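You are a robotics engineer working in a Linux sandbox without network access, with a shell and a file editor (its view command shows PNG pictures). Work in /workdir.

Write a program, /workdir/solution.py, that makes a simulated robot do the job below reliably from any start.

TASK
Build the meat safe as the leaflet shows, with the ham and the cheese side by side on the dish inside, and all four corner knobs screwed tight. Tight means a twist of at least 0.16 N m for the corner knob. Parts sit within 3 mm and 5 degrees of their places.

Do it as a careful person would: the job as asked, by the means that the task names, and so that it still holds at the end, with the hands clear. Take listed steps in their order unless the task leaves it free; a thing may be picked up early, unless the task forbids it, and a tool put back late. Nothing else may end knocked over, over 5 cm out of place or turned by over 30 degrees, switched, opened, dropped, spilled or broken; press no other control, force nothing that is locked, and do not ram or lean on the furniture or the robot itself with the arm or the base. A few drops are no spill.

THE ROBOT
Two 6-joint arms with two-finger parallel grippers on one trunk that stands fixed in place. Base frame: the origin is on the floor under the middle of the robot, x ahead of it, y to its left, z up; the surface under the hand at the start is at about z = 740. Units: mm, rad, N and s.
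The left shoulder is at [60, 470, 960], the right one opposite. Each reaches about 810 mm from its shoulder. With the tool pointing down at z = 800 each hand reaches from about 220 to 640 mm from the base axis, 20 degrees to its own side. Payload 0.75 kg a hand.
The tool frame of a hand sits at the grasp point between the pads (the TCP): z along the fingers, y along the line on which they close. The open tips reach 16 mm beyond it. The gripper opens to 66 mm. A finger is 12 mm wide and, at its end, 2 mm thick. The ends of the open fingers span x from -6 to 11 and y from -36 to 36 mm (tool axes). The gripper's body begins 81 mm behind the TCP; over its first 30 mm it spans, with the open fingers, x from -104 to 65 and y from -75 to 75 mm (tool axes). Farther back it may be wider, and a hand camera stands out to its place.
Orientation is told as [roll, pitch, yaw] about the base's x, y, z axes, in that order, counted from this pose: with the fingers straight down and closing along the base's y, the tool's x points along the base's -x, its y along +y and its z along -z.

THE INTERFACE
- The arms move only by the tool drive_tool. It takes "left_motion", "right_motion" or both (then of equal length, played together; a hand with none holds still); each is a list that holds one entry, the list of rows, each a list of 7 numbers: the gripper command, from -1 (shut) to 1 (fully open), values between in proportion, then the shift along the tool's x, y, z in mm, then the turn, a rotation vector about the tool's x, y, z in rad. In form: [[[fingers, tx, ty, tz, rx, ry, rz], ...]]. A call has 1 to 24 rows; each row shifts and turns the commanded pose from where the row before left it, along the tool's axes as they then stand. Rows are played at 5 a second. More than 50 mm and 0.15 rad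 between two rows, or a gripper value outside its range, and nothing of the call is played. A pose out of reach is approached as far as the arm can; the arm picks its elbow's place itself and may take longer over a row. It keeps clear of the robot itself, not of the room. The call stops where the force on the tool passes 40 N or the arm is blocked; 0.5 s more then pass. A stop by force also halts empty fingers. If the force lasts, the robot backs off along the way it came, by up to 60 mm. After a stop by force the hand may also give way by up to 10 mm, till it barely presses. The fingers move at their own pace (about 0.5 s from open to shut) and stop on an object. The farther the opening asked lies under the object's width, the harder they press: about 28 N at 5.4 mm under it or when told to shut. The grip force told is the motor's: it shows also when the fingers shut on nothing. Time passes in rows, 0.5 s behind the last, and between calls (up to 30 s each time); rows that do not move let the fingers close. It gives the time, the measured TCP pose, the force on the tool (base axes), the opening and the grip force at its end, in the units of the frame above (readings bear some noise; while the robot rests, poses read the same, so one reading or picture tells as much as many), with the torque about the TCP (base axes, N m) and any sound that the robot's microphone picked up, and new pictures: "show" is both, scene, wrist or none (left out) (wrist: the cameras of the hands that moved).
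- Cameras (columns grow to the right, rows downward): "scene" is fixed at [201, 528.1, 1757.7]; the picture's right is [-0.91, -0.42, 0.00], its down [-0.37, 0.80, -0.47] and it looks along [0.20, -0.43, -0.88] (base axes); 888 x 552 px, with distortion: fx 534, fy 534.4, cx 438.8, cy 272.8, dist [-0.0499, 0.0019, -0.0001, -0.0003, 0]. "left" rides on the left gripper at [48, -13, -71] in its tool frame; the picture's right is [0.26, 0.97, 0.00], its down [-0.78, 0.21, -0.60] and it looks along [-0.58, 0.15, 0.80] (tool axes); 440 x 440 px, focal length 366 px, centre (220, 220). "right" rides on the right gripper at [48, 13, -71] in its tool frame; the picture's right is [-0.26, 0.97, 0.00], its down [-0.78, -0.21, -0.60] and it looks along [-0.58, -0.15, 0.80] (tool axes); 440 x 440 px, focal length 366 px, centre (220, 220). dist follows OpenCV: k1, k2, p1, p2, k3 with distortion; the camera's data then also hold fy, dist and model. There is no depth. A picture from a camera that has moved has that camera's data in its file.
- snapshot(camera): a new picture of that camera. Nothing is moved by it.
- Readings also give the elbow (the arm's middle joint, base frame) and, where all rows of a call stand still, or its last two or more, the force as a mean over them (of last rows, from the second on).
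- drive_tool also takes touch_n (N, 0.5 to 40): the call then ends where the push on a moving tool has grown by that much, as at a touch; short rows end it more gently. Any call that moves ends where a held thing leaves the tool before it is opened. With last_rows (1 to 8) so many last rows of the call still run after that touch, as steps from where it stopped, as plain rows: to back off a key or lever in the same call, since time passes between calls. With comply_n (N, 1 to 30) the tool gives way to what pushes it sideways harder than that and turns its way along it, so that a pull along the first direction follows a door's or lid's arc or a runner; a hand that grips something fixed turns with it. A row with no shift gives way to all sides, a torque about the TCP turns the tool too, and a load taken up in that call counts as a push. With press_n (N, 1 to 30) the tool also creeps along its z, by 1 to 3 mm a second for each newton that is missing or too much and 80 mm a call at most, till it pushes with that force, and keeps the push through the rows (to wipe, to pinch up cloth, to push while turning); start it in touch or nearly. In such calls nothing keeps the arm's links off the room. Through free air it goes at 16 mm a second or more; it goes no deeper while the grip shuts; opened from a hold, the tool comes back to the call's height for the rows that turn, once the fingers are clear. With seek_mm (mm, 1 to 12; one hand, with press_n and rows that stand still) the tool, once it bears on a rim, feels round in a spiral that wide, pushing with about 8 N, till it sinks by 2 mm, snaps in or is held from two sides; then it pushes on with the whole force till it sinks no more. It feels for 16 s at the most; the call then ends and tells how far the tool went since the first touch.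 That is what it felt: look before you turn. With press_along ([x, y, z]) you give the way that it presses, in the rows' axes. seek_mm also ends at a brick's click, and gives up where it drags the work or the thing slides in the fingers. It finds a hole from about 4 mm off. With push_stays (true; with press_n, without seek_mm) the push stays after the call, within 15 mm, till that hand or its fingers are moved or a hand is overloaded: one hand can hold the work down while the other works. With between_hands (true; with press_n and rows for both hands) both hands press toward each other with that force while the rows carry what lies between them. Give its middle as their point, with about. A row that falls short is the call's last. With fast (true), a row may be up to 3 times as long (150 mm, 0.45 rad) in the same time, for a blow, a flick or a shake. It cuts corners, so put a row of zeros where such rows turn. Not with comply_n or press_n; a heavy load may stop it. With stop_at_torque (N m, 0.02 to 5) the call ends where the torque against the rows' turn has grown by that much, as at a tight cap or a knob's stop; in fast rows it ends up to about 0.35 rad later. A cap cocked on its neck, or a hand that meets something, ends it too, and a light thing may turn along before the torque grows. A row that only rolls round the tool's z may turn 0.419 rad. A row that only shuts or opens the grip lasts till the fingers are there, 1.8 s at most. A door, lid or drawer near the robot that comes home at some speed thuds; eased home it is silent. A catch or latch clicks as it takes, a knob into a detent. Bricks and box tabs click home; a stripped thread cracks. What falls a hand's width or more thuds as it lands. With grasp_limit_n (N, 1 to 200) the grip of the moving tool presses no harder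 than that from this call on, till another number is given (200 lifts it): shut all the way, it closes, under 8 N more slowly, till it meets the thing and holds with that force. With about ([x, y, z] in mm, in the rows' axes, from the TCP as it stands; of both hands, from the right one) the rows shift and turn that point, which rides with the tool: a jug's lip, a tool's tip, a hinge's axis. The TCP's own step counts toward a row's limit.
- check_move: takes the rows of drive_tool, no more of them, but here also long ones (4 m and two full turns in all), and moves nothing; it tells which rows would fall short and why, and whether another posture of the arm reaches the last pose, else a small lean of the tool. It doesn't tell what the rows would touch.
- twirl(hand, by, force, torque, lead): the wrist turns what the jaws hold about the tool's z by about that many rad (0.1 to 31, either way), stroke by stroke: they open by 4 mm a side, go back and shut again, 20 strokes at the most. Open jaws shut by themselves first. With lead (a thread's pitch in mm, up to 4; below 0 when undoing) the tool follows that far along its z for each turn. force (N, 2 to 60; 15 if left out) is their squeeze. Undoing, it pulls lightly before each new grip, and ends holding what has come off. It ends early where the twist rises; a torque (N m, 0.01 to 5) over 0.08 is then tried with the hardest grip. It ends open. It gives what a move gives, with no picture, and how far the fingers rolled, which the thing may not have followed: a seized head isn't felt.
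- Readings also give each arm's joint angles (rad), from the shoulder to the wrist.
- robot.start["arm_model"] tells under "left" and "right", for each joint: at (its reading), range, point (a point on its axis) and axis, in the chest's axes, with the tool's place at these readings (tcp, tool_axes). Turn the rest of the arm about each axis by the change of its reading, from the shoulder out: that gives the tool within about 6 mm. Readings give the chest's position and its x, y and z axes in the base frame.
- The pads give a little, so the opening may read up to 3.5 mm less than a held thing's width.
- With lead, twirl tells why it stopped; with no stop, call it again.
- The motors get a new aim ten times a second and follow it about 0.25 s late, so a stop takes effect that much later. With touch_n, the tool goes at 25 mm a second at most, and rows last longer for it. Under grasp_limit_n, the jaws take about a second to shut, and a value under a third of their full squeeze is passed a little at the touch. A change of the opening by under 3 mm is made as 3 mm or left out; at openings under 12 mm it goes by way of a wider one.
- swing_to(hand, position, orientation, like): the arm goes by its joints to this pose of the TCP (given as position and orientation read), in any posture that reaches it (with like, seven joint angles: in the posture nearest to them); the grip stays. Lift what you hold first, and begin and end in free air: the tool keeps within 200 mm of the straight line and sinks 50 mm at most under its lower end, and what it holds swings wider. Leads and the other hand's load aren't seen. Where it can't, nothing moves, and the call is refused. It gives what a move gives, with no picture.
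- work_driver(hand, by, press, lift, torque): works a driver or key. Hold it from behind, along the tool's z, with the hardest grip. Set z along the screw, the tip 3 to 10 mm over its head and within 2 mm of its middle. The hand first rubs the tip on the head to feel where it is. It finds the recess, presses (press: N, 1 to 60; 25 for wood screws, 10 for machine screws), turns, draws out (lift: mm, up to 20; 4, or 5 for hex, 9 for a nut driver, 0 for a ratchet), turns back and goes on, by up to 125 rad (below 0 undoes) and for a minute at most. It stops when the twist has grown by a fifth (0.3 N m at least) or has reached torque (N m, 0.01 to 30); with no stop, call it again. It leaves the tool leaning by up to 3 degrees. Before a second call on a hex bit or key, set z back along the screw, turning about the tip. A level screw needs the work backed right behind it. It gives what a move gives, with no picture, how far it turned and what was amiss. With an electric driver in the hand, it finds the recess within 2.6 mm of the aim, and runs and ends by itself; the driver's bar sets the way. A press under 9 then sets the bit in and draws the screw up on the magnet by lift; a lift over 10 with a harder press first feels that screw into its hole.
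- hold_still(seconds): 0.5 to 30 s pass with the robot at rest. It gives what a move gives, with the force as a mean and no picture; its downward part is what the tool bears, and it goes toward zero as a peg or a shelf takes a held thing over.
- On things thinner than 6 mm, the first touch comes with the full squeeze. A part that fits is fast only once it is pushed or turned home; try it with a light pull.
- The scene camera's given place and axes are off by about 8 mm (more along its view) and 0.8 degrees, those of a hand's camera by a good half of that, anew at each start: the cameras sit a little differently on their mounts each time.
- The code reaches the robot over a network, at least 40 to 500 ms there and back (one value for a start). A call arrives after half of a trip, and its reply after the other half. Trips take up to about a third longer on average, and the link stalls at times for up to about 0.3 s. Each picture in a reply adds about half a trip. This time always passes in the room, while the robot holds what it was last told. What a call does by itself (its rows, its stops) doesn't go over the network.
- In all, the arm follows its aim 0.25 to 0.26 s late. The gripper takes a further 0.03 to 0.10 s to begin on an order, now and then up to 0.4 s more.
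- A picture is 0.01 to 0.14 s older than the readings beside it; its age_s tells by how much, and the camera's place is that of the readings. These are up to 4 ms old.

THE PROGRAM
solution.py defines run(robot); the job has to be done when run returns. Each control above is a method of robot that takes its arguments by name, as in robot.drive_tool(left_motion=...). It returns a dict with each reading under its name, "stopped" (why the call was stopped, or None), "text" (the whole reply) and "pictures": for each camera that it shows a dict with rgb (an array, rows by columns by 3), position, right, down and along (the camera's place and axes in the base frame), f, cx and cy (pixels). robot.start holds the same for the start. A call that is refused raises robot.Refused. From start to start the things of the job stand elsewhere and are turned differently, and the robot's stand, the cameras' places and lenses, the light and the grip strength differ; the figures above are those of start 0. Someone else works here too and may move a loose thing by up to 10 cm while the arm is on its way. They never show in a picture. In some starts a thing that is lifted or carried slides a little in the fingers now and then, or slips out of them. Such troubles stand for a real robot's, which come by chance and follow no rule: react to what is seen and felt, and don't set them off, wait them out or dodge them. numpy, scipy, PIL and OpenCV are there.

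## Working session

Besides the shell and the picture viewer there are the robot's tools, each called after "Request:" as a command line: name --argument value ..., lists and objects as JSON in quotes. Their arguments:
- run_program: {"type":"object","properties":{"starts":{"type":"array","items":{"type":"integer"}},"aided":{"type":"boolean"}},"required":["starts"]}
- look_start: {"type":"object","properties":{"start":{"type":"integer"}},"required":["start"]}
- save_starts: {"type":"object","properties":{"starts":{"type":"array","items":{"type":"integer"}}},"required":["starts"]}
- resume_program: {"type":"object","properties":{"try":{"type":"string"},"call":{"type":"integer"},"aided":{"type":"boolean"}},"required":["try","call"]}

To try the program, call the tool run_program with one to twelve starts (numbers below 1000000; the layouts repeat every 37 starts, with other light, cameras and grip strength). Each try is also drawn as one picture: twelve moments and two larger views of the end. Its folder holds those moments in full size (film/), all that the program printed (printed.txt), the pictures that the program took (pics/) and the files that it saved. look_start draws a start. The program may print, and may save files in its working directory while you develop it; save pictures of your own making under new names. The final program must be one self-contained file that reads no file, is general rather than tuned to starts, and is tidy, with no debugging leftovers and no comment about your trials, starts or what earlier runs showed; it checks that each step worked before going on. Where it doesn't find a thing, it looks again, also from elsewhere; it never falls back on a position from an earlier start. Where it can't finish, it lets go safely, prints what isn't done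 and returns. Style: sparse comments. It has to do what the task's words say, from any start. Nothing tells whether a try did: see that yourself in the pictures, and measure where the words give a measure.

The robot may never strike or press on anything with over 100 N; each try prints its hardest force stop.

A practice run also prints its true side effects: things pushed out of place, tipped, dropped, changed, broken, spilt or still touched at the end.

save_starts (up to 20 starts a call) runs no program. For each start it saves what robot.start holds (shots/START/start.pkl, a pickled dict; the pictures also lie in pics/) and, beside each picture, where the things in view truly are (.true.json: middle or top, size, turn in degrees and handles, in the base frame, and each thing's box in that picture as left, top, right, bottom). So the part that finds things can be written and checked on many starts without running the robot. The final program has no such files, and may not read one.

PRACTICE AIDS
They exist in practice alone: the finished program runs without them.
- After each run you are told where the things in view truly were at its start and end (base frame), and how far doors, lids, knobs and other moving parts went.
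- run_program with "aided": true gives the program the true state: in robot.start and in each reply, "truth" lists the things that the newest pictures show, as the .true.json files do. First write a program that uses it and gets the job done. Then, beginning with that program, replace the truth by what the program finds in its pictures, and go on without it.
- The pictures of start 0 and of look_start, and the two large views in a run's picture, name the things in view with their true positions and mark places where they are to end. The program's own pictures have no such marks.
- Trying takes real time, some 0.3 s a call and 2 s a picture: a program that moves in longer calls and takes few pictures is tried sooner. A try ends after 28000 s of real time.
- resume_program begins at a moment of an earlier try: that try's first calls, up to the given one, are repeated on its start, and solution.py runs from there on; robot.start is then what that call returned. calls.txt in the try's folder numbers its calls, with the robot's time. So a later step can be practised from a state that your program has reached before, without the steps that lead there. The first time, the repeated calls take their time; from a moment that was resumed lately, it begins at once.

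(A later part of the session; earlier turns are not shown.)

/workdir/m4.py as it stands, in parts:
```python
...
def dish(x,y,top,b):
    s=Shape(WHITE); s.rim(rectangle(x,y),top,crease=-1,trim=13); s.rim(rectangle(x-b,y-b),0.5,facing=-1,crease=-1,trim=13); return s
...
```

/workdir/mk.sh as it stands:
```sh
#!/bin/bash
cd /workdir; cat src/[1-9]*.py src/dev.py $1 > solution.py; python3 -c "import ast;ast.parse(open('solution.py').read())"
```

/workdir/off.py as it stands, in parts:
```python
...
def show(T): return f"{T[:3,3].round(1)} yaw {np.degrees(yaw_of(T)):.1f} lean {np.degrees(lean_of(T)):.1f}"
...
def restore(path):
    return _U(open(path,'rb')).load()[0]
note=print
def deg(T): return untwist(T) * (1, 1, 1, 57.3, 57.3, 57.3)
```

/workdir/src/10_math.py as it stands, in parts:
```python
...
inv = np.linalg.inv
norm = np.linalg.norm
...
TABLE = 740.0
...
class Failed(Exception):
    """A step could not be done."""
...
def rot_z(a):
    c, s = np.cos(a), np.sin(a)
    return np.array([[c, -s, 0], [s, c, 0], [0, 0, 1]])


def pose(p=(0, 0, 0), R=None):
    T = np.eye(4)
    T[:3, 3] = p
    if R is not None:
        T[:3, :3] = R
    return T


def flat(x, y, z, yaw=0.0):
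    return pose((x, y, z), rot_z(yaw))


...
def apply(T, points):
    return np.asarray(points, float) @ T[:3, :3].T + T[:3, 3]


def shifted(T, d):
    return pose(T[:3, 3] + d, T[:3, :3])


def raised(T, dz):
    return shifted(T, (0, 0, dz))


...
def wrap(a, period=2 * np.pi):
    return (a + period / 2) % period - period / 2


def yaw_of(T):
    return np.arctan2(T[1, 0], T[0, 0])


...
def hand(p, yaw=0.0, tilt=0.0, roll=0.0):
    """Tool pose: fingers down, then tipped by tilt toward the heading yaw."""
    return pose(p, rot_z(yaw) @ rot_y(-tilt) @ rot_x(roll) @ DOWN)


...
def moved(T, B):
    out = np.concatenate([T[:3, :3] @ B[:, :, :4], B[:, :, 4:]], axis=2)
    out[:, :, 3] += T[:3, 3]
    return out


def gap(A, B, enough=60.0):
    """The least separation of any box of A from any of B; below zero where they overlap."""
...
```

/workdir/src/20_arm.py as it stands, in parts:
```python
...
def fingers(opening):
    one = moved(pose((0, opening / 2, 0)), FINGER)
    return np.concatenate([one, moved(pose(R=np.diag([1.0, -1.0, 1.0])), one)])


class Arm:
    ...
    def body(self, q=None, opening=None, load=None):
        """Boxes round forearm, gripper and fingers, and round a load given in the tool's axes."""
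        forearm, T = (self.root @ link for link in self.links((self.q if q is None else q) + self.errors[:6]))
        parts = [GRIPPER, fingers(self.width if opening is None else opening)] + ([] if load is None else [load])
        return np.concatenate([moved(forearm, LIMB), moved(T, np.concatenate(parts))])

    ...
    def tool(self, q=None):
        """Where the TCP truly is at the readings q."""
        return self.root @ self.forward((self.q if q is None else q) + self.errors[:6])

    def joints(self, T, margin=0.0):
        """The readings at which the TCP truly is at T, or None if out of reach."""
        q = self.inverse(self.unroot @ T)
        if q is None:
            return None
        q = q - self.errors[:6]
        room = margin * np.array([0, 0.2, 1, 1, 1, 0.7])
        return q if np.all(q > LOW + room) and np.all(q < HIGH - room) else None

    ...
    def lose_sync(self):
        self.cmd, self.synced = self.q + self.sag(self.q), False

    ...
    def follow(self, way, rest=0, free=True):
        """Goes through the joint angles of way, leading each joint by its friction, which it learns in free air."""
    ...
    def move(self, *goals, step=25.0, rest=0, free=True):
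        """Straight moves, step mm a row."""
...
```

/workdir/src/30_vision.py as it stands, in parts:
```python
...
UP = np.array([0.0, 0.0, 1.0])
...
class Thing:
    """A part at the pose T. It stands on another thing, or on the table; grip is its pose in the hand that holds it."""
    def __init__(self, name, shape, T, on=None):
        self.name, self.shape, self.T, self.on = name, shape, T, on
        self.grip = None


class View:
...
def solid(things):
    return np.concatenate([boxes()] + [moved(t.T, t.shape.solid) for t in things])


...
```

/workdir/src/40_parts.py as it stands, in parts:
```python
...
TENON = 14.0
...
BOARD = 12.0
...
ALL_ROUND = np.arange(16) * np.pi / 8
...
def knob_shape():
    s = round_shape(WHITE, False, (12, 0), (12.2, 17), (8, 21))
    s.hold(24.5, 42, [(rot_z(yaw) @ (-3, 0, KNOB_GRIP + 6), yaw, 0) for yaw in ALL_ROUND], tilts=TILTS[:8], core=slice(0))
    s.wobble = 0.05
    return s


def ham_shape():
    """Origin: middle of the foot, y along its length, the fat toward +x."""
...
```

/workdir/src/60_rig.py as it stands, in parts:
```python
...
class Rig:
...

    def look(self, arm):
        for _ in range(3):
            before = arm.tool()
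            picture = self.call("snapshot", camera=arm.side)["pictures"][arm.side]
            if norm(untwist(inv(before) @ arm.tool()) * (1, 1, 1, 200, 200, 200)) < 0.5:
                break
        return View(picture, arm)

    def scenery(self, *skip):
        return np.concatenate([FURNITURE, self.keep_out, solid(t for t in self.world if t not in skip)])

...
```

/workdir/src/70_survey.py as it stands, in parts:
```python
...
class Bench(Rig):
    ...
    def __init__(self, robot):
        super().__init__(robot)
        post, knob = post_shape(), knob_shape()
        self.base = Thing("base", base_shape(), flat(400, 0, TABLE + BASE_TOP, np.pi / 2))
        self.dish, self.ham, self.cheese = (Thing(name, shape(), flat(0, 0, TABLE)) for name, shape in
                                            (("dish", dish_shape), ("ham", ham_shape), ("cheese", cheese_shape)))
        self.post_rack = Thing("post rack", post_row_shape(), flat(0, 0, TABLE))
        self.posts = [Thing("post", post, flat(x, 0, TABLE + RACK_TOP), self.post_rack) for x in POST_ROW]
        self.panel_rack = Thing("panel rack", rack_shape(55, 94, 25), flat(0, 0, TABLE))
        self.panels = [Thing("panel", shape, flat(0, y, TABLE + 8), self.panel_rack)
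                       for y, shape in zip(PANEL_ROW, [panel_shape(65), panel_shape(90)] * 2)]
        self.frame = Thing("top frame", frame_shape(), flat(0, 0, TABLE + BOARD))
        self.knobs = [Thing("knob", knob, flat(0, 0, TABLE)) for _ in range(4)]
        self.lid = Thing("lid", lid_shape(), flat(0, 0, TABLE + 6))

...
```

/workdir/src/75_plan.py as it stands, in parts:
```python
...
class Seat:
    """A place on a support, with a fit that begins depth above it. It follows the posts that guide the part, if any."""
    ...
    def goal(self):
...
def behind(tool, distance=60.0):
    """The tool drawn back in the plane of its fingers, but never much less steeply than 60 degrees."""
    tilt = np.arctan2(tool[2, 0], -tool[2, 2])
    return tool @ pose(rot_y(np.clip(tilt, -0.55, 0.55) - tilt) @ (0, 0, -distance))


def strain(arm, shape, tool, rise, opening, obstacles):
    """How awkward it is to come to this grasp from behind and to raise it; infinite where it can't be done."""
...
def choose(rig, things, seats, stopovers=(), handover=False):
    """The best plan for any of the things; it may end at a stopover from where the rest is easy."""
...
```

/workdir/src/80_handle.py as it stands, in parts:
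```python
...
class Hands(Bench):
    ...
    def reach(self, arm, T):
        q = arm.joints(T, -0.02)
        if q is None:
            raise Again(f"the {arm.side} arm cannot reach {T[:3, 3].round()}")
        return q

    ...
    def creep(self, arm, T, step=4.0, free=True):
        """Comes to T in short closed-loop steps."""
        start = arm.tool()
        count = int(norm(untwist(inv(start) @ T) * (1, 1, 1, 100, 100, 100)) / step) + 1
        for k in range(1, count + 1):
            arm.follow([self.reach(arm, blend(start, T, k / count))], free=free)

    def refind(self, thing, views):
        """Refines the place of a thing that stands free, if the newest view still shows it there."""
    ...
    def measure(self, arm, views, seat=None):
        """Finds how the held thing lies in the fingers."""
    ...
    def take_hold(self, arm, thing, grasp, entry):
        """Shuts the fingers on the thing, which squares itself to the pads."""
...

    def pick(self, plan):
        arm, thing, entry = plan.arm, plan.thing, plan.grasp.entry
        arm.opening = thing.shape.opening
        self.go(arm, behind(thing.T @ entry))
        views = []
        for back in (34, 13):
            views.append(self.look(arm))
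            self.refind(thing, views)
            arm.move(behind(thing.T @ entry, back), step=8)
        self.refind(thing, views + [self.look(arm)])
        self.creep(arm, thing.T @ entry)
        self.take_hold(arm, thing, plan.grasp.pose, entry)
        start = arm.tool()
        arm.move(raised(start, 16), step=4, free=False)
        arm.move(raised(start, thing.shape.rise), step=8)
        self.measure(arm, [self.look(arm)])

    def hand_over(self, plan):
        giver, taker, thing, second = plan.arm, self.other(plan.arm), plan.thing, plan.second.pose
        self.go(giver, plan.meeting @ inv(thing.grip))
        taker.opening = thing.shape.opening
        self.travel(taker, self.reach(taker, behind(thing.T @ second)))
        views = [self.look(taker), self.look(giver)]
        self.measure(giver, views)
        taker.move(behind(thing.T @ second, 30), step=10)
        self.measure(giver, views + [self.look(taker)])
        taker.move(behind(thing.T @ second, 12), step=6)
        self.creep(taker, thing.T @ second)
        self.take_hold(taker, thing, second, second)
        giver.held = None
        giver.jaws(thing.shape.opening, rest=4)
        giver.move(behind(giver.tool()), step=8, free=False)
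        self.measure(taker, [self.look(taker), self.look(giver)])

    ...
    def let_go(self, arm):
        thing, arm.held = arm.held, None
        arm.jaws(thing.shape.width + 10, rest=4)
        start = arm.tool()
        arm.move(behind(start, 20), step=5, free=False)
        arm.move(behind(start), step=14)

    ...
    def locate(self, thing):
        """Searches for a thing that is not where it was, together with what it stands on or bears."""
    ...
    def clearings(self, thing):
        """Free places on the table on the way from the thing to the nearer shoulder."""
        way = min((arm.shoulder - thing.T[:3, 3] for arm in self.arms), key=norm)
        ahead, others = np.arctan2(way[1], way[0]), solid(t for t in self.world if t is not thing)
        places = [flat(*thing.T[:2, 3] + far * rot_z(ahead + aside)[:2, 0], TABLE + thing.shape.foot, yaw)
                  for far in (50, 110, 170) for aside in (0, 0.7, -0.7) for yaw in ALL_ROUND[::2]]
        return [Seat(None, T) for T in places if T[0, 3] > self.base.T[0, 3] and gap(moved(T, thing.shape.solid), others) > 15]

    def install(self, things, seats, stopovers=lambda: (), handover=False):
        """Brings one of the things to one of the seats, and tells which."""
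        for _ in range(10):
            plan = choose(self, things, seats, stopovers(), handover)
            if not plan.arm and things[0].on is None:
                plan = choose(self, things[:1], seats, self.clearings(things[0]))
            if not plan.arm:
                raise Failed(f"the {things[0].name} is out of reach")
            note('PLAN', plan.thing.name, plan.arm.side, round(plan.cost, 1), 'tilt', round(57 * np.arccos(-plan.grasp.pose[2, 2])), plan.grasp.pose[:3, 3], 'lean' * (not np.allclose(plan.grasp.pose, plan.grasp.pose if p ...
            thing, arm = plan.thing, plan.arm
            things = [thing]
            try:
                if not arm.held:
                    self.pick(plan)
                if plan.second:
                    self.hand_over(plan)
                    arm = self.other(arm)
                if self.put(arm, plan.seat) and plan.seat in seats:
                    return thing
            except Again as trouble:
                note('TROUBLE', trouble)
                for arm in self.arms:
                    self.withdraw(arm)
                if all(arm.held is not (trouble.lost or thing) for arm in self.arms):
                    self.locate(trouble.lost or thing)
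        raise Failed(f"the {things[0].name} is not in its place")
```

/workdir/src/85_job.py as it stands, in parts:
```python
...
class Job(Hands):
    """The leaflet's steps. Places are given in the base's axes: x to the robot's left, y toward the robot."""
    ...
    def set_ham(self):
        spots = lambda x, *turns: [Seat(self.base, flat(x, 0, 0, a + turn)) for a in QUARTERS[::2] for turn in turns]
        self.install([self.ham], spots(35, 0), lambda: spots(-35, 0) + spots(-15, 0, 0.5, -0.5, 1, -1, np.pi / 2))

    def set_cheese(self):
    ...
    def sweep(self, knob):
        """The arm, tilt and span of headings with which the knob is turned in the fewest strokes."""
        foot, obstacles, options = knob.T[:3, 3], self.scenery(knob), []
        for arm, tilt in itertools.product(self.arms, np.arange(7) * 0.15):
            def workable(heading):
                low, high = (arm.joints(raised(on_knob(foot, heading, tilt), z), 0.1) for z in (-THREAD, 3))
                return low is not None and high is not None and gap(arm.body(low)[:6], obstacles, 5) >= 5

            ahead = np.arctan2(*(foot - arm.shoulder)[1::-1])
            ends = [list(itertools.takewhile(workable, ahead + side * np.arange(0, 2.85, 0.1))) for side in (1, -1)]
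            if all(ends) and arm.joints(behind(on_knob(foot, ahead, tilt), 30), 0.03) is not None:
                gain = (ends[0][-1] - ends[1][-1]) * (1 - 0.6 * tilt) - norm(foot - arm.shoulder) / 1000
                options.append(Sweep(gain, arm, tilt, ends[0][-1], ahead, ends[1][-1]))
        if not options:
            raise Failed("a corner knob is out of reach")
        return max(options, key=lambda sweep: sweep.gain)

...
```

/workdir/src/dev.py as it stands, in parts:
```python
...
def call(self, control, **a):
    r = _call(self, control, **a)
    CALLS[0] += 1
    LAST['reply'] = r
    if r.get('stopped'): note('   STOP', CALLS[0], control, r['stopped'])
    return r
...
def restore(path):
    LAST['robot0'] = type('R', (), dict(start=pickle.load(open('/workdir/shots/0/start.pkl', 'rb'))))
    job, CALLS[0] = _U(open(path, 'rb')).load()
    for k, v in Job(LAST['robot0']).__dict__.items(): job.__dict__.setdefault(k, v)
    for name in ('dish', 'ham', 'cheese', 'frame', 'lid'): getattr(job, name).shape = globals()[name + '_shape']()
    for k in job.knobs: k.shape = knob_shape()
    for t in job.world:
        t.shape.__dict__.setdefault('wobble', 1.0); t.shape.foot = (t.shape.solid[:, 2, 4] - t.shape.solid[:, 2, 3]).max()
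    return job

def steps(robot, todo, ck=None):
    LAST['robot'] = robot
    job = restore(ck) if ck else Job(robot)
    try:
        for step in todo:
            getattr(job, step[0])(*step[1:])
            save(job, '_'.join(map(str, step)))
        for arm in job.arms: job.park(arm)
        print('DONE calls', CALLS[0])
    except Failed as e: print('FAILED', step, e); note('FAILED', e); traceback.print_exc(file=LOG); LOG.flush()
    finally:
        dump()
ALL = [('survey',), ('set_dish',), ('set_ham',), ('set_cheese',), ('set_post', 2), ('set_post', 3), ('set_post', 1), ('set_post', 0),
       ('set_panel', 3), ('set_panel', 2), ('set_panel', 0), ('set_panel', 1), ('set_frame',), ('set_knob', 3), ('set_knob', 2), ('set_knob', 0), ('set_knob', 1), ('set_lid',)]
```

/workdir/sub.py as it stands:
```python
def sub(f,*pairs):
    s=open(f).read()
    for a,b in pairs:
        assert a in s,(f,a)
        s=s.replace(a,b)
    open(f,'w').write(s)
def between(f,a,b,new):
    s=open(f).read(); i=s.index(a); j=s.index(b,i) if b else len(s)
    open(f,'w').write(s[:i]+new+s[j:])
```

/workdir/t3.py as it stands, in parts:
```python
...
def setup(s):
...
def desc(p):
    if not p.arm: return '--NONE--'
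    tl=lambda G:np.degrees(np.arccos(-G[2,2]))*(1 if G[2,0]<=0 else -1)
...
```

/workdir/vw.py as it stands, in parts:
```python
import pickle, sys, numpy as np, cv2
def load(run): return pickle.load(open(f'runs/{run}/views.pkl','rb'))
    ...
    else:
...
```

```bash
cd /workdir && cp -r src src_bak5 && python3 - <<'E'
from sub import *
f='src/80_handle.py'
between(f,'    def pick(self, plan):','    def hand_over','''    def seize(self, arm, thing, grasp):
        """Comes to the grasp with a look at the thing after each step, and shuts the fingers."""
        arm.opening = thing.shape.opening
        self.go(arm, behind(thing.T @ grasp.entry))
        views = []
        for back in (34, 13):
            views.append(self.look(arm))
            self.refind(thing, views)
            arm.move(behind(thing.T @ grasp.entry, back), step=8)
        self.refind(thing, views + [self.look(arm)])
        thing.origin = Seat(thing.on, inv(thing.on.T) @ thing.T if thing.on else thing.T, TENON * (thing.on in self.racks))
        self.creep(arm, thing.T @ grasp.entry)
        self.take_hold(arm, thing, grasp.pose, grasp.entry)

    def pick(self, arm, thing, grasp):
        self.seize(arm, thing, grasp)
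        start = arm.tool()
        arm.move(raised(start, 16), step=4, free=False)
        arm.move(raised(start, thing.shape.rise), step=8)
        self.measure(arm, [self.look(arm)])

    def tow(self, thing):
        """Pinches the near end of a thing that is too far off to be lifted and draws it closer; False if it can't."""
        shape, obstacles, others = thing.shape, self.scenery(thing), solid(t for t in self.world if t is not thing)
        arm = self.nearest_arm(thing.T[:3, 3])
        grasp = min(shape.pinches, key=lambda g: g.cost + strain(arm, shape, thing.T @ g.entry, 0, shape.opening, obstacles))
        back = -rot_z(arm.heading(thing.T[:3, 3]))[:, 0]

        def clear(far):
            T = shifted(thing.T, far * back)
            q = arm.joints(T @ grasp.pose)
            return q is not None and gap(arm.body(q), obstacles) > 2 and gap(moved(T, shape.solid), others) > 12

        far = max(itertools.takewhile(clear, range(10, 80, 10)), default=0)
        if not far or strain(arm, shape, thing.T @ grasp.entry, 0, shape.opening, obstacles) == np.inf:
            return False
        note('TOW', far, grasp.pose[:3, 3], deg(inv(grasp.pose) @ grasp.entry))
        self.seize(arm, thing, grasp)
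        arm.move(shifted(arm.tool(), far * back + 2 * UP), step=5, free=False)
        self.let_go(arm)
        thing.T = flat(*thing.T[:2, 3], TABLE, yaw_of(thing.T))
        return True

    def swivel(self, thing):
        """Pushes the near end of a long thing round with shut fingertips, so that it points at the shoulder."""
        arm = self.nearest_arm(thing.T[:3, 3])
        ahead, obstacles = arm.heading(thing.T[:3, 3]), self.scenery(thing)

        def turned_by(angle):
            askew = wrap(yaw_of(thing.T) + np.pi / 2 - ahead, np.pi)
            pivot = flat(*thing.T[:3, 3], ahead + askew) @ pose((9, -16 * np.sign(askew), 0))
            T = pivot @ flat(0, 0, 0, -np.sign(askew) * angle * min(abs(askew), 0.95))
            return T @ inv(pivot) @ thing.T, apply(T, (-50, 28 * np.sign(askew), 22))

        def posture(tip):
            found = (arm.joints(hand(tip, ahead, tilt) @ pose((0, 0, -16)), 0.1) for tilt in np.arange(0, 1, 0.02))
            q = next((q for q in found if q is not None and gap(arm.body(q, 0), obstacles) > 4), None)
            if q is None:
                raise Failed(f"the {thing.name} is out of reach")
            return q

        def way():
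            tips = [turned_by(t)[1] for t in np.linspace(0, 1, 16)]
            back = tips[0] - thing.T[:3, 3]
            return [posture(tip) for tip in [tips[0] + far * back / norm(back) for far in (18, 13, 9, 6, 3)] + tips]

        arm.opening = 0.0
        self.go(arm, behind(arm.tool(way()[0]), 30))
        self.refind(thing, [self.look(arm)])
        postures = way()
        note('SWIVEL', show(thing.T), show(turned_by(1)[0]))
        arm.move(arm.tool(postures[0]), step=8)
        for q in postures:
            arm.follow([q], free=False)
            note('   ', (arm.tool() - arm.tool(q))[:3, 3], arm.force)
        thing.T = turned_by(1)[0]
        arm.move(behind(arm.tool(), 30), step=8, free=False)

''')
sub(f,('                    self.pick(plan)','                    self.pick(arm, thing, plan.grasp)'),
 ('''    def install(self, things, seats, stopovers=lambda: (), handover=False):
        """Brings one of the things to one of the seats, and tells which."""
        for _ in range(10):''','''    def install(self, things, seats, stopovers=lambda: (), handover=False, fetch=None):
        """Brings one of the things to one of the seats, and tells which; fetch is a way to get them within reach."""
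        for _ in range(10):'''),
 ('''            if not plan.arm:
                raise Failed(f"the {things[0].name} is out of reach")
            note('PLAN',''','''            if not plan.arm and not fetch:
                raise Failed(f"the {things[0].name} is out of reach")
            if plan.arm: note('PLAN','''),
 ('''            thing, arm = plan.thing, plan.arm
            things = [thing]
            try:
''','''            thing, arm = plan.thing or things[0], plan.arm
            things = [thing]
            try:
                if not arm:
                    fetch()
                    continue
'''))
sub('src/20_arm.py',('''    def joints(self, T, margin''','''    def heading(self, point):
        return np.arctan2(*(point - self.shoulder)[1::-1])

    def joints(self, T, margin'''))
sub('src/60_rig.py',('''    def look(self, arm):''','''    def nearest_arm(self, point):
        return min(self.arms, key=lambda arm: norm(arm.shoulder - point))

    def look(self, arm):'''))
sub('src/70_survey.py',('''        self.frame = Thing("top frame"''','''        self.racks = self.post_rack, self.panel_rack
        self.frame = Thing("top frame"'''))
sub('src/30_vision.py',('''        self.grip = None

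''','''        self.grip = self.origin = None

'''))
sub('src/85_job.py',('ahead = np.arctan2(*(foot - arm.shoulder)[1::-1])','ahead = arm.heading(foot)'),
('''        self.install([self.ham], spots(35, 0), lambda: spots(-35, 0) + spots(-15, 0, 0.5, -0.5, 1, -1, np.pi / 2))
''','''        self.install([self.ham], spots(35, 0), lambda: spots(-35, 0) + spots(-15, 0, 0.5, -0.5, 1, -1, np.pi / 2), fetch=self.fetch_ham)

    def fetch_ham(self):
        """Gets the cheese out of the way, into the top frame's opening; then works the ham closer."""
        if norm((self.cheese.T - self.ham.T)[:2, 3]) < 200:
            self.install([self.cheese], [Seat(None, self.frame.T @ flat(0, 0, -BOARD, a)) for a in ALL_ROUND])
            return
        if not self.tow(self.ham):
            self.swivel(self.ham)
        self.locate(self.ham)
'''))
sub(f,('''        way = min((arm.shoulder - thing.T[:3, 3] for arm in self.arms), key=norm)
        ahead, others = np.arctan2(way[1], way[0]), solid(t for t in self.world if t is not thing)
        places = [flat(*thing.T[:2, 3] + far''','''        ahead, others = self.nearest_arm(thing.T[:3, 3]).heading(thing.T[:3, 3]), solid(t for t in self.world if t is not thing)
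        places = [flat(*thing.T[:2, 3] - far'''))
E
cat > e7.py <<'E'
from off import *
from t3 import setup, desc
import time
for name in ('ck', 17, 31):
    j = restore('runs/030_start17/ck_set_dish.pkl') if name == 'ck' else setup(name)
    j.ham.shape = ham_shape(); j.racks = j.post_rack, j.panel_rack
    j.dish.T = j.base.T @ flat(0, 0, -3); j.dish.on = j.base
    print(name, show(j.ham.T), show(j.cheese.T), show(j.frame.T))
    p = choose(j, [j.cheese], [Seat(None, j.frame.T @ flat(0, 0, -BOARD, a)) for a in ALL_ROUND]); print(desc(p))
    j.cheese.T = p.seat.goal()
    print(desc(choose(j, [j.cheese], [Seat(j.base, flat(-35.5, 0, 0, a)) for a in ALL_ROUND])))
    def go(arm, T): arm.q = j.reach(arm, T); print('go', show(T), gap(arm.body(opening=0), solid([j.ham])))
    j.go = go; j.refind = lambda *a: None; j.look = lambda a: None
    for a in j.arms:
        def fol(way, rest=0, free=True, a=a): a.q = way[-1]; print('  ', a.tool()[:3, 3], round(gap(a.body(opening=0), solid([j.ham])), 1), round(np.arccos(-a.tool()[2,2]), 2))
        a.follow = fol
    j.swivel(j.ham)
E
python3 e7.py
```

```text
ck [668.2 -36.  740. ] yaw 16.2 lean 0.0 [577.6 -77.2 740. ] yaw 0.4 lean 0.0 [ 427.  -163.7  752. ] yaw 83.8 lean 0.0
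r+29 0.5
r+29 0.7
go [ 648.1 -108.9  809.2] yaw -144.5 lean 146.8 27.507446043373307
SWIVEL [668.2 -36.  740. ] yaw 16.2 lean 0.0 [662.9 -20.  740. ] yaw -38.2 lean 0.0
   [660.91 -99.78 783.6 ] 11.3 0.58
   [660.91 -99.78 783.6 ] 11.3 0.58
    [0. 0. 0.] [ 0.2  1.7 -1.4]
   [660.7  -95.49 781.13] 6.6 0.6
    [0. 0. 0.] [ 0.2  1.7 -1.4]
   [660.5  -92.09 779.12] 2.8 0.62
    [0. 0. 0.] [ 0.2  1.7 -1.4]
   [660.29 -89.57 777.56] -0.0 0.64
    [0. 0. 0.] [ 0.2  1.7 -1.4]
   [660.3  -86.9  776.18] -2.9 0.64
    [0. 0. 0.] [ 0.2  1.7 -1.4]
   [660.1  -84.39 774.62] -5.8 0.66
    [0. 0. 0.] [ 0.2  1.7 -1.4]
   [656.8  -83.31 774.81] -7.6 0.64
    [0. 0. 0.] [ 0.2  1.7 -1.4]
   [653.57 -82.   775.  ] -7.4 0.62
    [0. 0. 0.] [ 0.2  1.7 -1.4]
   [650.21 -80.64 775.  ] -8.5 0.62
    [0. 0. 0.] [ 0.2  1.7 -1.4]
   [647.15 -78.91 775.18] -7.2 0.6
    [0. 0. 0.] [ 0.2  1.7 -1.4]
   [644.21 -76.97 775.36] -6.2 0.58
    [0. 0. 0.] [ 0.2  1.7 -1.4]
   [641.16 -74.99 775.36] -3.9 0.58
    [0. 0. 0.] [ 0.2  1.7 -1.4]
   [638.25 -72.83 775.36] -1.9 0.58
    [0. 0. 0.] [ 0.2  1.7 -1.4]
   [635.7  -70.33 775.53] -0.1 0.56
    [0. 0. 0.] [ 0.2  1.7 -1.4]
   [633.09 -67.81 775.53] 1.7 0.56
    [0. 0. 0.] [ 0.2  1.7 -1.4]
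   [630.64 -65.13 775.53] 3.3 0.56
    [0. 0. 0.] [ 0.2  1.7 -1.4]
   [628.36 -62.31 775.53] 4.7 0.56
    [0. 0. 0.] [ 0.2  1.7 -1.4]
   [626.27 -59.34 775.53] 5.9 0.56
    [0. 0. 0.] [ 0.2  1.7 -1.4]
   [624.37 -56.25 775.53] 6.8 0.56
    [0. 0. 0.] [ 0.2  1.7 -1.4]
   [622.67 -53.04 775.53] 7.6 0.56
    [0. 0. 0.] [ 0.2  1.7 -1.4]
   [621.18 -49.74 775.53] 8.1 0.56
    [0. 0. 0.] [ 0.2  1.7 -1.4]
   [608.41 -58.85 801.11] 20.3 0.56
17 [662. -39. 740.] yaw 16.0 lean 0.0 [571. -80. 740.] yaw -86.0 lean 0.0 [ 422. -167.  752.] yaw -96.0 lean 0.0
r+29 0.5
r+29 0.6
go [ 641.8 -112.   809.2] yaw -144.4 lean 146.8 27.62713888308516
SWIVEL [662. -39. 740.] yaw 16.0 lean 0.0 [656.8 -23.  740. ] yaw -38.4 lean 0.0
   [ 654.55 -102.83  783.62] 11.3 0.58
   [ 654.55 -102.83  783.62] 11.3 0.58
    [0. 0. 0.] [0.2 0.6 0.7]
   [654.57 -98.38 781.34] 6.5 0.58
    [0. 0. 0.] [0.2 0.6 0.7]
   [654.38 -94.98 779.33] 2.7 0.6
    [0. 0. 0.] [0.2 0.6 0.7]
   [654.18 -92.47 777.77] -0.1 0.62
    [0. 0. 0.] [0.2 0.6 0.7]
   [654.19 -89.8  776.4 ] -3.0 0.62
    [0. 0. 0.] [0.2 0.6 0.7]
   [654.   -87.28 774.83] -5.8 0.64
    [0. 0. 0.] [0.2 0.6 0.7]
   [650.7  -86.19 775.02] -7.6 0.62
    [0. 0. 0.] [0.2 0.6 0.7]
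   [647.48 -84.87 775.21] -7.4 0.6
    [0. 0. 0.] [0.2 0.6 0.7]
   [644.34 -83.34 775.38] -8.5 0.58
    [0. 0. 0.] [0.2 0.6 0.7]
   [641.08 -81.75 775.38] -7.3 0.58
    [0. 0. 0.] [0.2 0.6 0.7]
   [638.14 -79.8  775.56] -6.3 0.56
    [0. 0. 0.] [0.2 0.6 0.7]
   [635.1  -77.82 775.56] -3.9 0.56
    [0. 0. 0.] [0.2 0.6 0.7]
   [632.2  -75.64 775.56] -2.2 0.56
    [0. 0. 0.] [0.2 0.6 0.7]
   [629.66 -73.13 775.72] -0.4 0.54
    [0. 0. 0.] [0.2 0.6 0.7]
   [627.05 -70.6  775.72] 1.4 0.54
    [0. 0. 0.] [0.2 0.6 0.7]
   [624.61 -67.92 775.72] 3.0 0.54
    [0. 0. 0.] [0.2 0.6 0.7]
   [622.34 -65.08 775.72] 4.4 0.54
    [0. 0. 0.] [0.2 0.6 0.7]
   [620.26 -62.11 775.72] 5.6 0.54
    [0. 0. 0.] [0.2 0.6 0.7]
   [618.37 -59.01 775.72] 6.6 0.54
    [0. 0. 0.] [0.2 0.6 0.7]
   [616.68 -55.8  775.72] 7.3 0.54
    [0. 0. 0.] [0.2 0.6 0.7]
   [615.2  -52.49 775.72] 7.8 0.54
    [0. 0. 0.] [0.2 0.6 0.7]
   [602.66 -61.47 801.45] 20.1 0.54
31 [ 687. -108.  740.] yaw 6.0 lean 0.0 [ 642. -210.  740.] yaw -1.0 lean 0.0 [ 452. -210.  752.] yaw -76.0 lean 0.0
r+20 0.4
r+29 0.6
go [ 658.8 -176.   811.5] yaw -150.0 lean 153.6 30.00898004188531
SWIVEL [ 687. -108.  740.] yaw 6.0 lean 0.0 [684.6 -91.4 740. ] yaw -48.4 lean 0.0
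   [ 670.33 -169.33  784.58] 10.5 0.46
   [ 670.33 -169.33  784.58] 10.5 0.46
    [0. 0. 0.] [0.2 0.  0.3]
   [ 670.88 -165.09  782.14] 5.9 0.48
    [0. 0. 0.] [0.2 0.  0.3]
   [ 671.28 -161.74  780.16] 2.2 0.5
    [0. 0. 0.] [0.2 0.  0.3]
   [ 671.75 -159.11  778.79] -0.6 0.5
    [0. 0. 0.] [0.2 0.  0.3]
   [ 672.23 -156.49  777.41] -3.5 0.5
    [0. 0. 0.] [0.2 0.  0.3]
   [ 672.47 -154.    775.89] -6.3 0.52
    [0. 0. 0.] [0.2 0.  0.3]
   [ 669.42 -152.33  776.04] -7.9 0.5
    [0. 0. 0.] [0.2 0.  0.3]
   [ 666.24 -150.59  776.04] -7.4 0.5
    [0. 0. 0.] [0.2 0.  0.3]
   [ 663.42 -148.5   776.19] -9.0 0.48
    [0. 0. 0.] [0.2 0.  0.3]
   [ 660.48 -146.37  776.19] -7.4 0.48
    [0. 0. 0.] [0.2 0.  0.3]
   [ 657.68 -144.06  776.19] -6.7 0.48
    [0. 0. 0.] [0.2 0.  0.3]
   [ 655.28 -141.44  776.34] -4.6 0.46
    [0. 0. 0.] [0.2 0.  0.3]
   [ 652.8  -138.79  776.34] -3.6 0.46
    [0. 0. 0.] [0.2 0.  0.3]
   [ 650.49 -135.99  776.34] -1.7 0.46
    [0. 0. 0.] [0.2 0.  0.3]
   [ 648.36 -133.05  776.34] 0.1 0.46
    [0. 0. 0.] [0.2 0.  0.3]
   [ 646.43 -129.98  776.34] 1.7 0.46
    [0. 0. 0.] [0.2 0.  0.3]
   [ 644.69 -126.8   776.34] 3.1 0.46
    [0. 0. 0.] [0.2 0.  0.3]
   [ 643.15 -123.51  776.34] 4.3 0.46
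    [0. 0. 0.] [0.2 0.  0.3]
   [ 641.83 -120.13  776.34] 5.3 0.46
    [0. 0. 0.] [0.2 0.  0.3]
   [ 640.72 -116.68  776.34] 6.0 0.46
    [0. 0. 0.] [0.2 0.  0.3]
   [ 639.83 -113.16  776.34] 6.5 0.46
    [0. 0. 0.] [0.2 0.  0.3]
   [ 628.3  -119.82  803.22] 19.7 0.46
```

```bash
cd /workdir && python3 - <<'E'
from sub import *
sub('src/dev.py',("    for k in job.knobs: k.shape = knob_shape()\n","    for k in job.knobs: k.shape = knob_shape()\n    job.racks = job.post_rack, job.panel_rack\n"),
("    job = restore(ck) if ck else Job(robot)\n    try:\n","    job = restore(ck) if ck else Job(robot)\n    try:\n        if ck:\n            job.call('hold_still', seconds=0.5)\n            for a in job.arms: a.lose_sync()\n"))
E
cat > exp14.py <<'E'

def run(robot):
    steps(robot, ALL[2:4], '/workdir/runs/030_start17/ck_set_dish.pkl')
E
./mk.sh exp14.py
```

```text
(no output)
```

Request:
resume_program --try "030_start17" --call 222

```text
start 17: the program ran to its end; ended at 792 s after 228 calls; force stops 0; side effects: none; picture: runs/035_start17/film.png
truly, at the start (base frame, mm): safe base middle [431.0, 105.0, 754.0], turned -83.0 degrees; larder dish middle [629.0, 106.0, 749.0], turned -87.0 degrees; piece of ham middle [662.0, -39.0, 759.0], turned 16.0 degrees; small cheese middle [571.0, -80.0, 758.0], turned -86.0 degrees; corner post middle [455.0, 300.0, 829.0], turned -87.0 degrees; corner post middle [515.0, 303.0, 829.0], turned -177.0 degrees; corner post middle [575.0, 306.0, 829.0], turned -87.0 degrees; corner post middle [635.0, 309.0, 829.0], turned 3.0 degrees; long mesh panel middle [491.0, 538.0, 810.0], turned -4.0 degrees; short mesh panel middle [488.0, 490.0, 810.0], turned -4.0 degrees; long mesh panel middle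 [484.0, 442.0, 810.0], turned -4.0 degrees; short mesh panel middle [480.0, 394.0, 810.0], turned -4.0 degrees; top frame middle [422.0, -167.0, 746.0], turned -96.0 degrees; mesh lid middle [708.0, -283.0, 759.0], turned -110.0 degrees; corner knob middle [440.0, -382.0, 750.0], turned 160.0 degrees; corner knob middle [411.0, -457.0, 750.0], turned -32.0 degrees
truly, at the end (base frame, mm): safe base middle [431.0, 105.0, 754.0], turned -84.0 degrees; larder dish middle [430.0, 105.0, 774.0], turned 96.0 degrees; piece of ham middle [665.0, 5.0, 759.0], turned -6.0 degrees; small cheese middle [423.0, -167.0, 758.0], turned 23.0 degrees; corner post middle [455.0, 300.0, 829.0], turned -87.0 degrees; corner post middle [515.0, 303.0, 829.0], turned -177.0 degrees; corner post middle [575.0, 306.0, 829.0], turned -87.0 degrees; corner post middle [635.0, 309.0, 829.0], turned 3.0 degrees; long mesh panel middle [491.0, 538.0, 810.0], turned -4.0 degrees; short mesh panel middle [488.0, 490.0, 810.0], turned -4.0 degrees; long mesh panel middle [484.0, 442.0, 810.0], turned -4.0 degrees; short mesh panel middle [480.0, 394.0, 810.0], turned -4.0 degrees; top frame middle [422.0, -167.0, 746.0], turned -96.0 degrees; mesh lid middle [708.0, -283.0, 759.0], turned -110.0 degrees; corner knob middle [440.0, -382.0, 750.0], turned 160.0 degrees; corner knob middle [411.0, -457.0, 750.0], turned -32.0 degrees
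FAILED ('set_ham',) the ham is out of reach
```

```bash
cd /workdir && cat runs/035_start17/log.txt | cut -c1-220; python3 - <<'E'
from vw import load
for i,d in enumerate(load('035_start17')): print(i,d['side'],d['tag'],d['call'],end=' | ')
E
```

```text
PLAN cheese right 0.5 tilt 28 [ 0.  0. 27.]    call 223
   refind cheese [0] share 0.77 of 48 moved [-0.69  0.18  0.82  0.    0.   -0.33]
   refind cheese [0, 1] share 0.69 of 48 moved [ 0.14 -0.01  0.35  0.    0.   -0.86]
   refind cheese [0, 1, 2] share 0.47 of 47 moved [ 0.09 -0.03 -0.07  0.    0.   -1.44]
   shut 53.8 miss [-0.83 -0.21  1.56  0.17 -0.16  0.29]
   study cheese [3] share 0.57 of 33 moved [-1.22 -0.24  2.11 -0.22  1.2   0.12]
   study cheese [4, 5, 6] share 0.68 of 120 moved [ 1.15  0.77 -0.64  0.07 -0.98 -0.02]
   try 0 9:-1.7(2.5) 6:-0.5(0.5) 5:-1.7(0.4) 0:-0.2(0.4) [-0.9  0.3  2.9]
   study cheese [7, 8] share 0.61 of 72 moved [ 0.88 -0.17 -0.24 -0.03 -0.07  0.03]
   sits? across 0.5 up -0.4 turn 0.3
   study cheese [9, 10] share 0.72 of 96 moved [-0.89 -0.46  1.06  0.06 -0.18 -0.07]
   sits? across 0.6 up 0.6 turn 0.2
   refind ham [11] share 0.73 of 45 moved [ 2.11 -0.61 -0.59 -0.   -0.   -0.79]
SWIVEL [670.4 -36.  739.4] yaw 15.4 lean 0.0 [665.3 -20.  739.4] yaw -39.0 lean 0.0
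    [ 1.04 -0.79 -1.19] [ 6.7  3.7 -2.3]
    [-0.32 -1.12 -2.5 ] [ 7.   4.5 -1.8]
    [-1.05 -2.31 -5.36] [ 7.6  4.8 -3. ]
    [ 1.01 -0.75  1.95] [-6.  -4.9  2.2]
    [ 2.05 -1.16  2.53] [1.7 0.6 0.5]
    [-1.77 -2.3  -5.52] [ 7.4  5.1 -3.3]
    [-2.03 -2.61 -6.46] [ 0.   0.2 -1.8]
    [ 0.87 -2.81 -2.02] [-5.7 -3.5  0.7]
    [ 1.12 -1.84 -0.61] [-4.7 -3.6  1. ]
    [ 1.78 -2.1   0.22] [-7.  -4.6  1.8]
    [ 0.26 -2.27 -3.86] [ 6.9  5.  -2.8]
    [ 1.53 -2.19  0.79] [-5.9 -5.   0.8]
    [ 0.75 -0.19  1.22] [-1.5 -1.   0. ]
    [ 0.3   0.26 -2.02] [ 4.3  3.6 -2.2]
    [-1.6   0.07 -5.35] [ 8.6  5.8 -3. ]
    [-1.11 -1.04 -5.47] [ 7.7  5.5 -2.2]
    [-0.04 -0.05  2.67] [-6.  -5.7  1.7]
    [-1.63 -1.68 -5.82] [ 8.1  5.4 -3.5]
    [0.11 0.84 0.43] [-0.5 -2.2 -0.5]
    [0.46 1.28 2.17] [-4.  -3.3 -0.5]
    [0.67 0.   0.42] [-6.1 -4.7  0.9]
   find ham 0 0 [665.3 -20.  739.4] yaw -39.0 lean 0.0
   find ham 1 0 [665.3 -20.  739.4] yaw -39.0 lean 0.0
   find ham 2 0.8 [669.5 -30.9 739.4] yaw 14.1 lean 0.0
   located ham [669.5 -30.9 739.4] yaw 14.1 lean 0.0
   refind ham [14] share 0.76 of 41 moved [ 1.1  -0.09 -0.13 -0.   -0.   -1.12]
SWIVEL [670.6 -30.7 739.3] yaw 13.0 lean 0.0 [666.3 -14.5 739.3] yaw -41.5 lean 0.0
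    [0.08 0.42 1.03] [1.5 0.9 1.1]
    [-0.39 -0.44 -0.4 ] [0.2 1.  1.9]
    [-1.26 -1.76 -4.02] [ 3.   1.8 -0.2]
    [ 0.24  0.86 -0.56] [ 5.2  2.3 -2.5]
    [-0.26 -0.28 -0.55] [-6.7 -4.3  1.7]
    [ 0.05 -0.6  -0.79] [2.  1.7 0.3]
    [ 1.57 -0.18  2.09] [-6.2 -5.9  1.3]
    [-0.74 -0.62 -5.93] [ 7.9  5.1 -3.1]
    [-0.88 -0.85 -4.2 ] [-0.1  0.  -2.8]
    [ 0.78 -1.83  0.32] [-4.5 -4.4  1.4]
    [-1.2  -0.81 -4.72] [ 7.9  4.2 -2.8]
    [-1.36 -1.38 -2.54] [-5.9 -3.9  1.3]
    [ 0.59 -1.21  0.16] [-2.4 -1.1 -0.2]
    [-0.86 -0.99 -4.01] [ 7.3  4.8 -3.2]
    [-1.27 -0.98 -5.41] [ 3.3  2.8 -2.1]
    [-0.61 -1.34 -5.23] [ 3.4  2.3 -2.2]
    [-1.4  -0.71 -5.18] [ 3.3  2.4 -2.1]
    [2.54 1.23 4.33] [-1.7 -2.2 -0.8]
    [0.69 0.87 1.13] [ 5.5  5.3 -2.5]
    [ 0.54 -0.79  1.12] [-1.2 -1.7  1.3]
    [-1.68 -1.27 -5.61] [ 7.   6.5 -2. ]
   find ham 0 0 [666.3 -14.5 739.3] yaw -41.5 lean 0.0
   find ham 1 0 [666.3 -14.5 739.3] yaw -41.5 lean 0.0
   find ham 2 0.78 [668.7 -27.9 739.3] yaw 11.5 lean 0.0
   located ham [668.7 -27.9 739.3] yaw 11.5 lean 0.0
   refind ham [17] share 0.88 of 40 moved [ 2.37  1.72 -0.36 -0.   -0.   -1.42]
SWIVEL [670.7 -25.8 739. ] yaw 10.1 lean 0.0 [667.1  -9.4 739. ] yaw -44.3 lean 0.0
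    [1.12 0.24 0.66] [-7.1 -5.   2. ]
    [0.2  0.15 0.03] [ 6.4  5.2 -2.2]
    [-1.07  0.57 -3.14] [ 7.7  4.7 -2.8]
    [-1.17  1.84 -2.47] [ 6.8  5.  -3. ]
    [-0.36 -0.79 -3.96] [ 8.   5.5 -3.2]
    [1.61 0.47 0.1 ] [ 6.6  3.6 -2.3]
    [-0.58 -1.61 -4.36] [ 6.4  3.3 -1.6]
    [ 1.53 -0.49  1.55] [-1.3 -2.2 -0.6]
    [2.21 0.18 0.47] [-7.1 -5.2  1.2]
    [ 0.65 -0.17 -6.23] [ 8.5  5.3 -3.5]
    [-0.62  0.77 -6.22] [ 8.7  5.4 -3. ]
    [ 0.68 -0.15 -1.11] [-0.1 -0.5 -2.3]
    [ 1.63  0.34 -0.68] [ 6.3  5.1 -2.5]
    [-0.27 -0.03 -4.32] [ 2.7  3.1 -2.6]
    [-0.84 -0.61 -5.34] [ 0.4  0.6 -1.8]
    [-1.84  0.5  -5.23] [ 2.1  2.4 -1.9]
    [-1.45 -0.13 -5.07] [ 2.9  1.9 -1.5]
    [-1.69  0.19 -3.29] [ 0.6  0.8 -1.2]
    [-0.64  0.75 -0.28] [-1.  -2.4 -0.7]
    [-0.87  0.58 -3.33] [ 5.   4.4 -2.2]
    [ 0.34 -1.02 -1.68] [ 1.4  0.6 -1.1]
   find ham 0 0 [667.1  -9.4 739. ] yaw -44.3 lean 0.0
   find ham 1 0 [667.1  -9.4 739. ] yaw -44.3 lean 0.0
   find ham 2 0.77 [669.7 -18.8 739. ] yaw 9.2 lean 0.0
   located ham [669.7 -18.8 739. ] yaw 9.2 lean 0.0
   refind ham [20] share 0.75 of 44 moved [ 2.09 -0.48  0.09 -0.   -0.   -0.71]
SWIVEL [671.8 -18.9 739.1] yaw 8.5 lean 0.0 [668.7  -2.4 739.1] yaw -45.9 lean 0.0
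    [0.42 1.13 1.32] [-1.8 -2.3  0.8]
    [-0.44 -1.55 -2.71] [ 8.5  5.1 -2.8]
    [0.16 0.18 1.31] [ 5.7  5.2 -2. ]
    [ 0.8  -1.32  1.87] [-6.2 -3.6  1.6]
    [2.96 0.27 3.3 ] [2.1 1.1 1.1]
    [-0.06 -0.19 -2.3 ] [ 7.2  4.4 -1.6]
    [ 2.04 -0.53  1.17] [-0.6 -0.4 -2.1]
    [ 1.62 -1.59 -3.19] [ 7.8  3.6 -2.1]
    [1.65 0.46 1.29] [-1.2 -0.4 -2. ]
    [ 1.29 -0.88 -1.99] [ 7.1  4.9 -1.3]
    [2.42 0.88 5.84] [-4.4 -3.4  2.4]
    [2.92 0.63 5.2 ] [ 5.4  4.2 -1.5]
    [0.36 1.25 0.91] [ 6.1  4.6 -1. ]
    [0.45 1.65 1.89] [-5.7 -5.4  2.5]
    [-1.54  1.85  0.51] [-3.3 -3.7  0.6]
    [-0.74  0.6   0.25] [-0.4 -0.3  1.4]
    [-0.58 -0.66 -5.62] [ 7.   4.8 -2.3]
    [1.44 0.39 0.73] [-0.8 -1.4 -1.9]
    [1.3  2.69 6.86] [-3.3 -3.2  0.3]
    [ 1.25  0.43 -0.01] [ 6.8  5.3 -1.7]
    [1.6  1.09 3.72] [-3.3 -4.3  0.1]
   find ham 0 0 [668.7  -2.4 739.1] yaw -45.9 lean 0.0
   find ham 1 0 [668.7  -2.4 739.1] yaw -45.9 lean 0.0
   find ham 2 0.75 [672.7 -12.2 739.1] yaw 7.0 lean 0.0
   located ham [672.7 -12.2 739.1] yaw 7.0 lean 0.0
   refind ham [23] share 0.67 of 45 moved [ 1.21  0.9   0.17 -0.   -0.   -0.45]
SWIVEL [673.8 -11.2 739.3] yaw 6.6 lean 0.0 [671.3   5.4 739.3] yaw -47.8 lean 0.0
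    [0.43 0.78 1.7 ] [-7.7 -3.7  1.3]
    [ 1.15 -0.43  1.65] [1.4 0.8 0.7]
    [-0.08  0.61 -0.32] [1.3 0.7 0.2]
    [0.95 0.46 0.66] [2.7 1.3 0.5]
    [-0.69  1.2   0.73] [ 5.9  3.9 -1.4]
    [-0.13  0.27 -0.22] [ 6.6  4.1 -2.7]
    [ 0.03 -0.69 -3.51] [ 7.7  5.1 -3.7]
    [-0.44 -1.45 -4.39] [ 0.7 -0.3 -2.7]
    [ 1.36 -0.28  1.87] [-2.3 -2.4 -0.8]
    [ 0.73 -1.09 -1.84] [ 7.9  6.5 -1.7]
    [3.3  0.23 6.53] [-4.6 -4.9  0.9]
    [0.92 0.96 2.84] [ 4.6  2.7 -1.2]
    [0.56 1.59 1.73] [ 5.9  5.2 -1.3]
    [-0.97  0.83 -1.97] [ 6.9  5.9 -2.7]
    [-1.53 -0.45 -3.92] [ 1.1  0.1 -1.7]
    [-0.42  0.1  -1.15] [-0.8 -1.2 -1.7]
    [ 0.52 -0.13  0.41] [ 1.6  0.8 -2. ]
    [-0.04  0.1   1.54] [-5.7 -5.   0.5]
    [-1.06  0.48 -1.36] [ 3.9  2.7 -1.1]
    [0.7  0.75 2.26] [-4.5 -5.5  1.9]
    [ 0.    0.51 -0.13] [ 4.4  3.6 -1.4]
   find ham 0 0 [671.3   5.4 739.3] yaw -47.8 lean 0.0
   find ham 1 0 [671.3   5.4 739.3] yaw -47.8 lean 0.0
   find ham 2 0.87 [673.   -0.9 739.3] yaw 2.8 lean 0.0
   located ham [673.   -0.9 739.3] yaw 2.8 lean 0.0
   refind ham [26] share 0.70 of 44 moved [ 0.3  -0.17  0.12 -0.   -0.   -0.4 ]
SWIVEL [673.3  -1.  739.4] yaw 2.4 lean 0.0 [672.   15.7 739.4] yaw -52.1 lean 0.0
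    [-0.91  0.6  -0.55] [-1.   0.2  0.5]
    [-1.3  -1.37 -0.86] [ 2.3  1.6 -0.1]
    [-2.65 -1.44 -5.48] [4.1 2.5 0.4]
    [ 0.06  0.1  -0.1 ] [-4.4 -4.1  2.4]
    [1.12 0.37 1.79] [0.  0.7 0.9]
    [1.15 0.34 2.97] [ 0.7 -0.1  1. ]
    [ 0.86 -0.5   0.76] [-5.4 -6.   2.3]
    [ 3.27 -1.51  0.89] [ 6.9  4.7 -2.4]
    [-0.1  -1.38 -2.41] [-0.5 -1.4 -1.4]
    [ 0.55 -2.65 -4.1 ] [ 7.8  4.3 -3. ]
    [ 0.97 -1.93  0.09] [-3.3 -3.4  0.9]
    [ 1.96 -1.27  1.19] [ 1.9  1.6 -0.4]
    [-0.35 -1.72 -2.9 ] [ 3.4  3.3 -0.7]
    [ 0.6  -1.43 -1.09] [-3.6 -3.1  1.4]
    [ 0.5  -0.06  0.11] [-5.7 -5.   1.3]
    [-1.61 -1.42 -6.36] [ 6.4  5.6 -3.5]
    [-1.69 -0.17 -2.07] [ 0. -2. -2.]
    [-0.49 -0.9  -2.49] [ 5.8  4.2 -2.1]
    [-0.67 -2.25 -2.56] [-2.8 -2.4  0. ]
    [-0.23  0.86  1.52] [-0.4 -0.6  0.6]
    [-0.3   1.1   1.68] [-0.2  0.8  1.1]
   find ham 0 0 [672.   15.7 739.4] yaw -52.1 lean 0.0
   find ham 1 0 [672.   15.7 739.4] yaw -52.1 lean 0.0
   find ham 2 0.92 [673.    9.5 739.4] yaw -5.1 lean 0.0
   located ham [673.    9.5 739.4] yaw -5.1 lean 0.0
FAILED the ham is out of reach
Traceback (most recent call last):
  File "solution.py", line 1933, in steps
    getattr(job, step[0])(*step[1:])
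    ~~~~~~~~~~~~~~~~~~~~~^^^^^^^^^^^
  File "solution.py", line 1718, in set_ham
    self.install([self.ham], spots(35, 0), lambda: spots(-35, 0) + spots(-15, 0, 0.5, -0.5, 1, -1, np.pi / 2), fetch=self.fetch_ham)
    ~~~~~~~~~~~~^^^^^^^^^^^^^^^^^^^^^^^^^^^^^^^^^^^^^^^^^^^^^^^^^^^^^^^^^^^^^^^^^^^^^^^^^^^^^^^^^^^^^^^^^^^^^^^^^^^^^^^^^^^^^^^^^^^^
  File "solution.py", line 1678, in install
    fetch()
    ~~~~~^^
  File "solution.py", line 1726, in fetch_ham
    self.swivel(self.ham)
    ~~~~~~~~~~~^^^^^^^^^^
  File "solution.py", line 1496, in swivel
    self.go(arm, behind(arm.tool(way()[0]), 30))
                                 ~~~^^
  File "solution.py", line 1493, in way
    return [posture(tip) for tip in [tips[0] + far * back / norm(back) for far in (18, 13, 9, 6, 3)] + tips]
            ~~~~~~~^^^^^
  File "solution.py", line 1487, in posture
    raise Failed(f"the {thing.name} is out of reach")
<run_path>.Failed: the ham is out of reach
0 right pick/seize 229 | 1 right pick/seize 231 | 2 right pick/seize 233 | 3 right install/pick 241 | 4 left install/put 246 | 5 left install/put 248 | 6 right install/put 249 | 7 left install/put 254 | 8 right install/put 255 | 9 right install/put 259 | 10 left install/put 260 | 11 right fetch_ham/swivel 264 | 12 right locate/find 289 | 13 right locate/find 291 | 14 right fetch_ham/swivel 293 | 15 right locate/find 319 | 16 right locate/find 321 | 17 right fetch_ham/swivel 323 | 18 right locate/find 349 | 19 right locate/find 351 | 20 right fetch_ham/swivel 353 | 21 right locate/find 378 | 22 right locate/find 381 | 23 right fetch_ham/swivel 383 | 24 left locate/find 411 | 25 left locate/find 414 | 26 right fetch_ham/swivel 419 | 27 left locate/find 447 | 28 left locate/find 450 | 
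```

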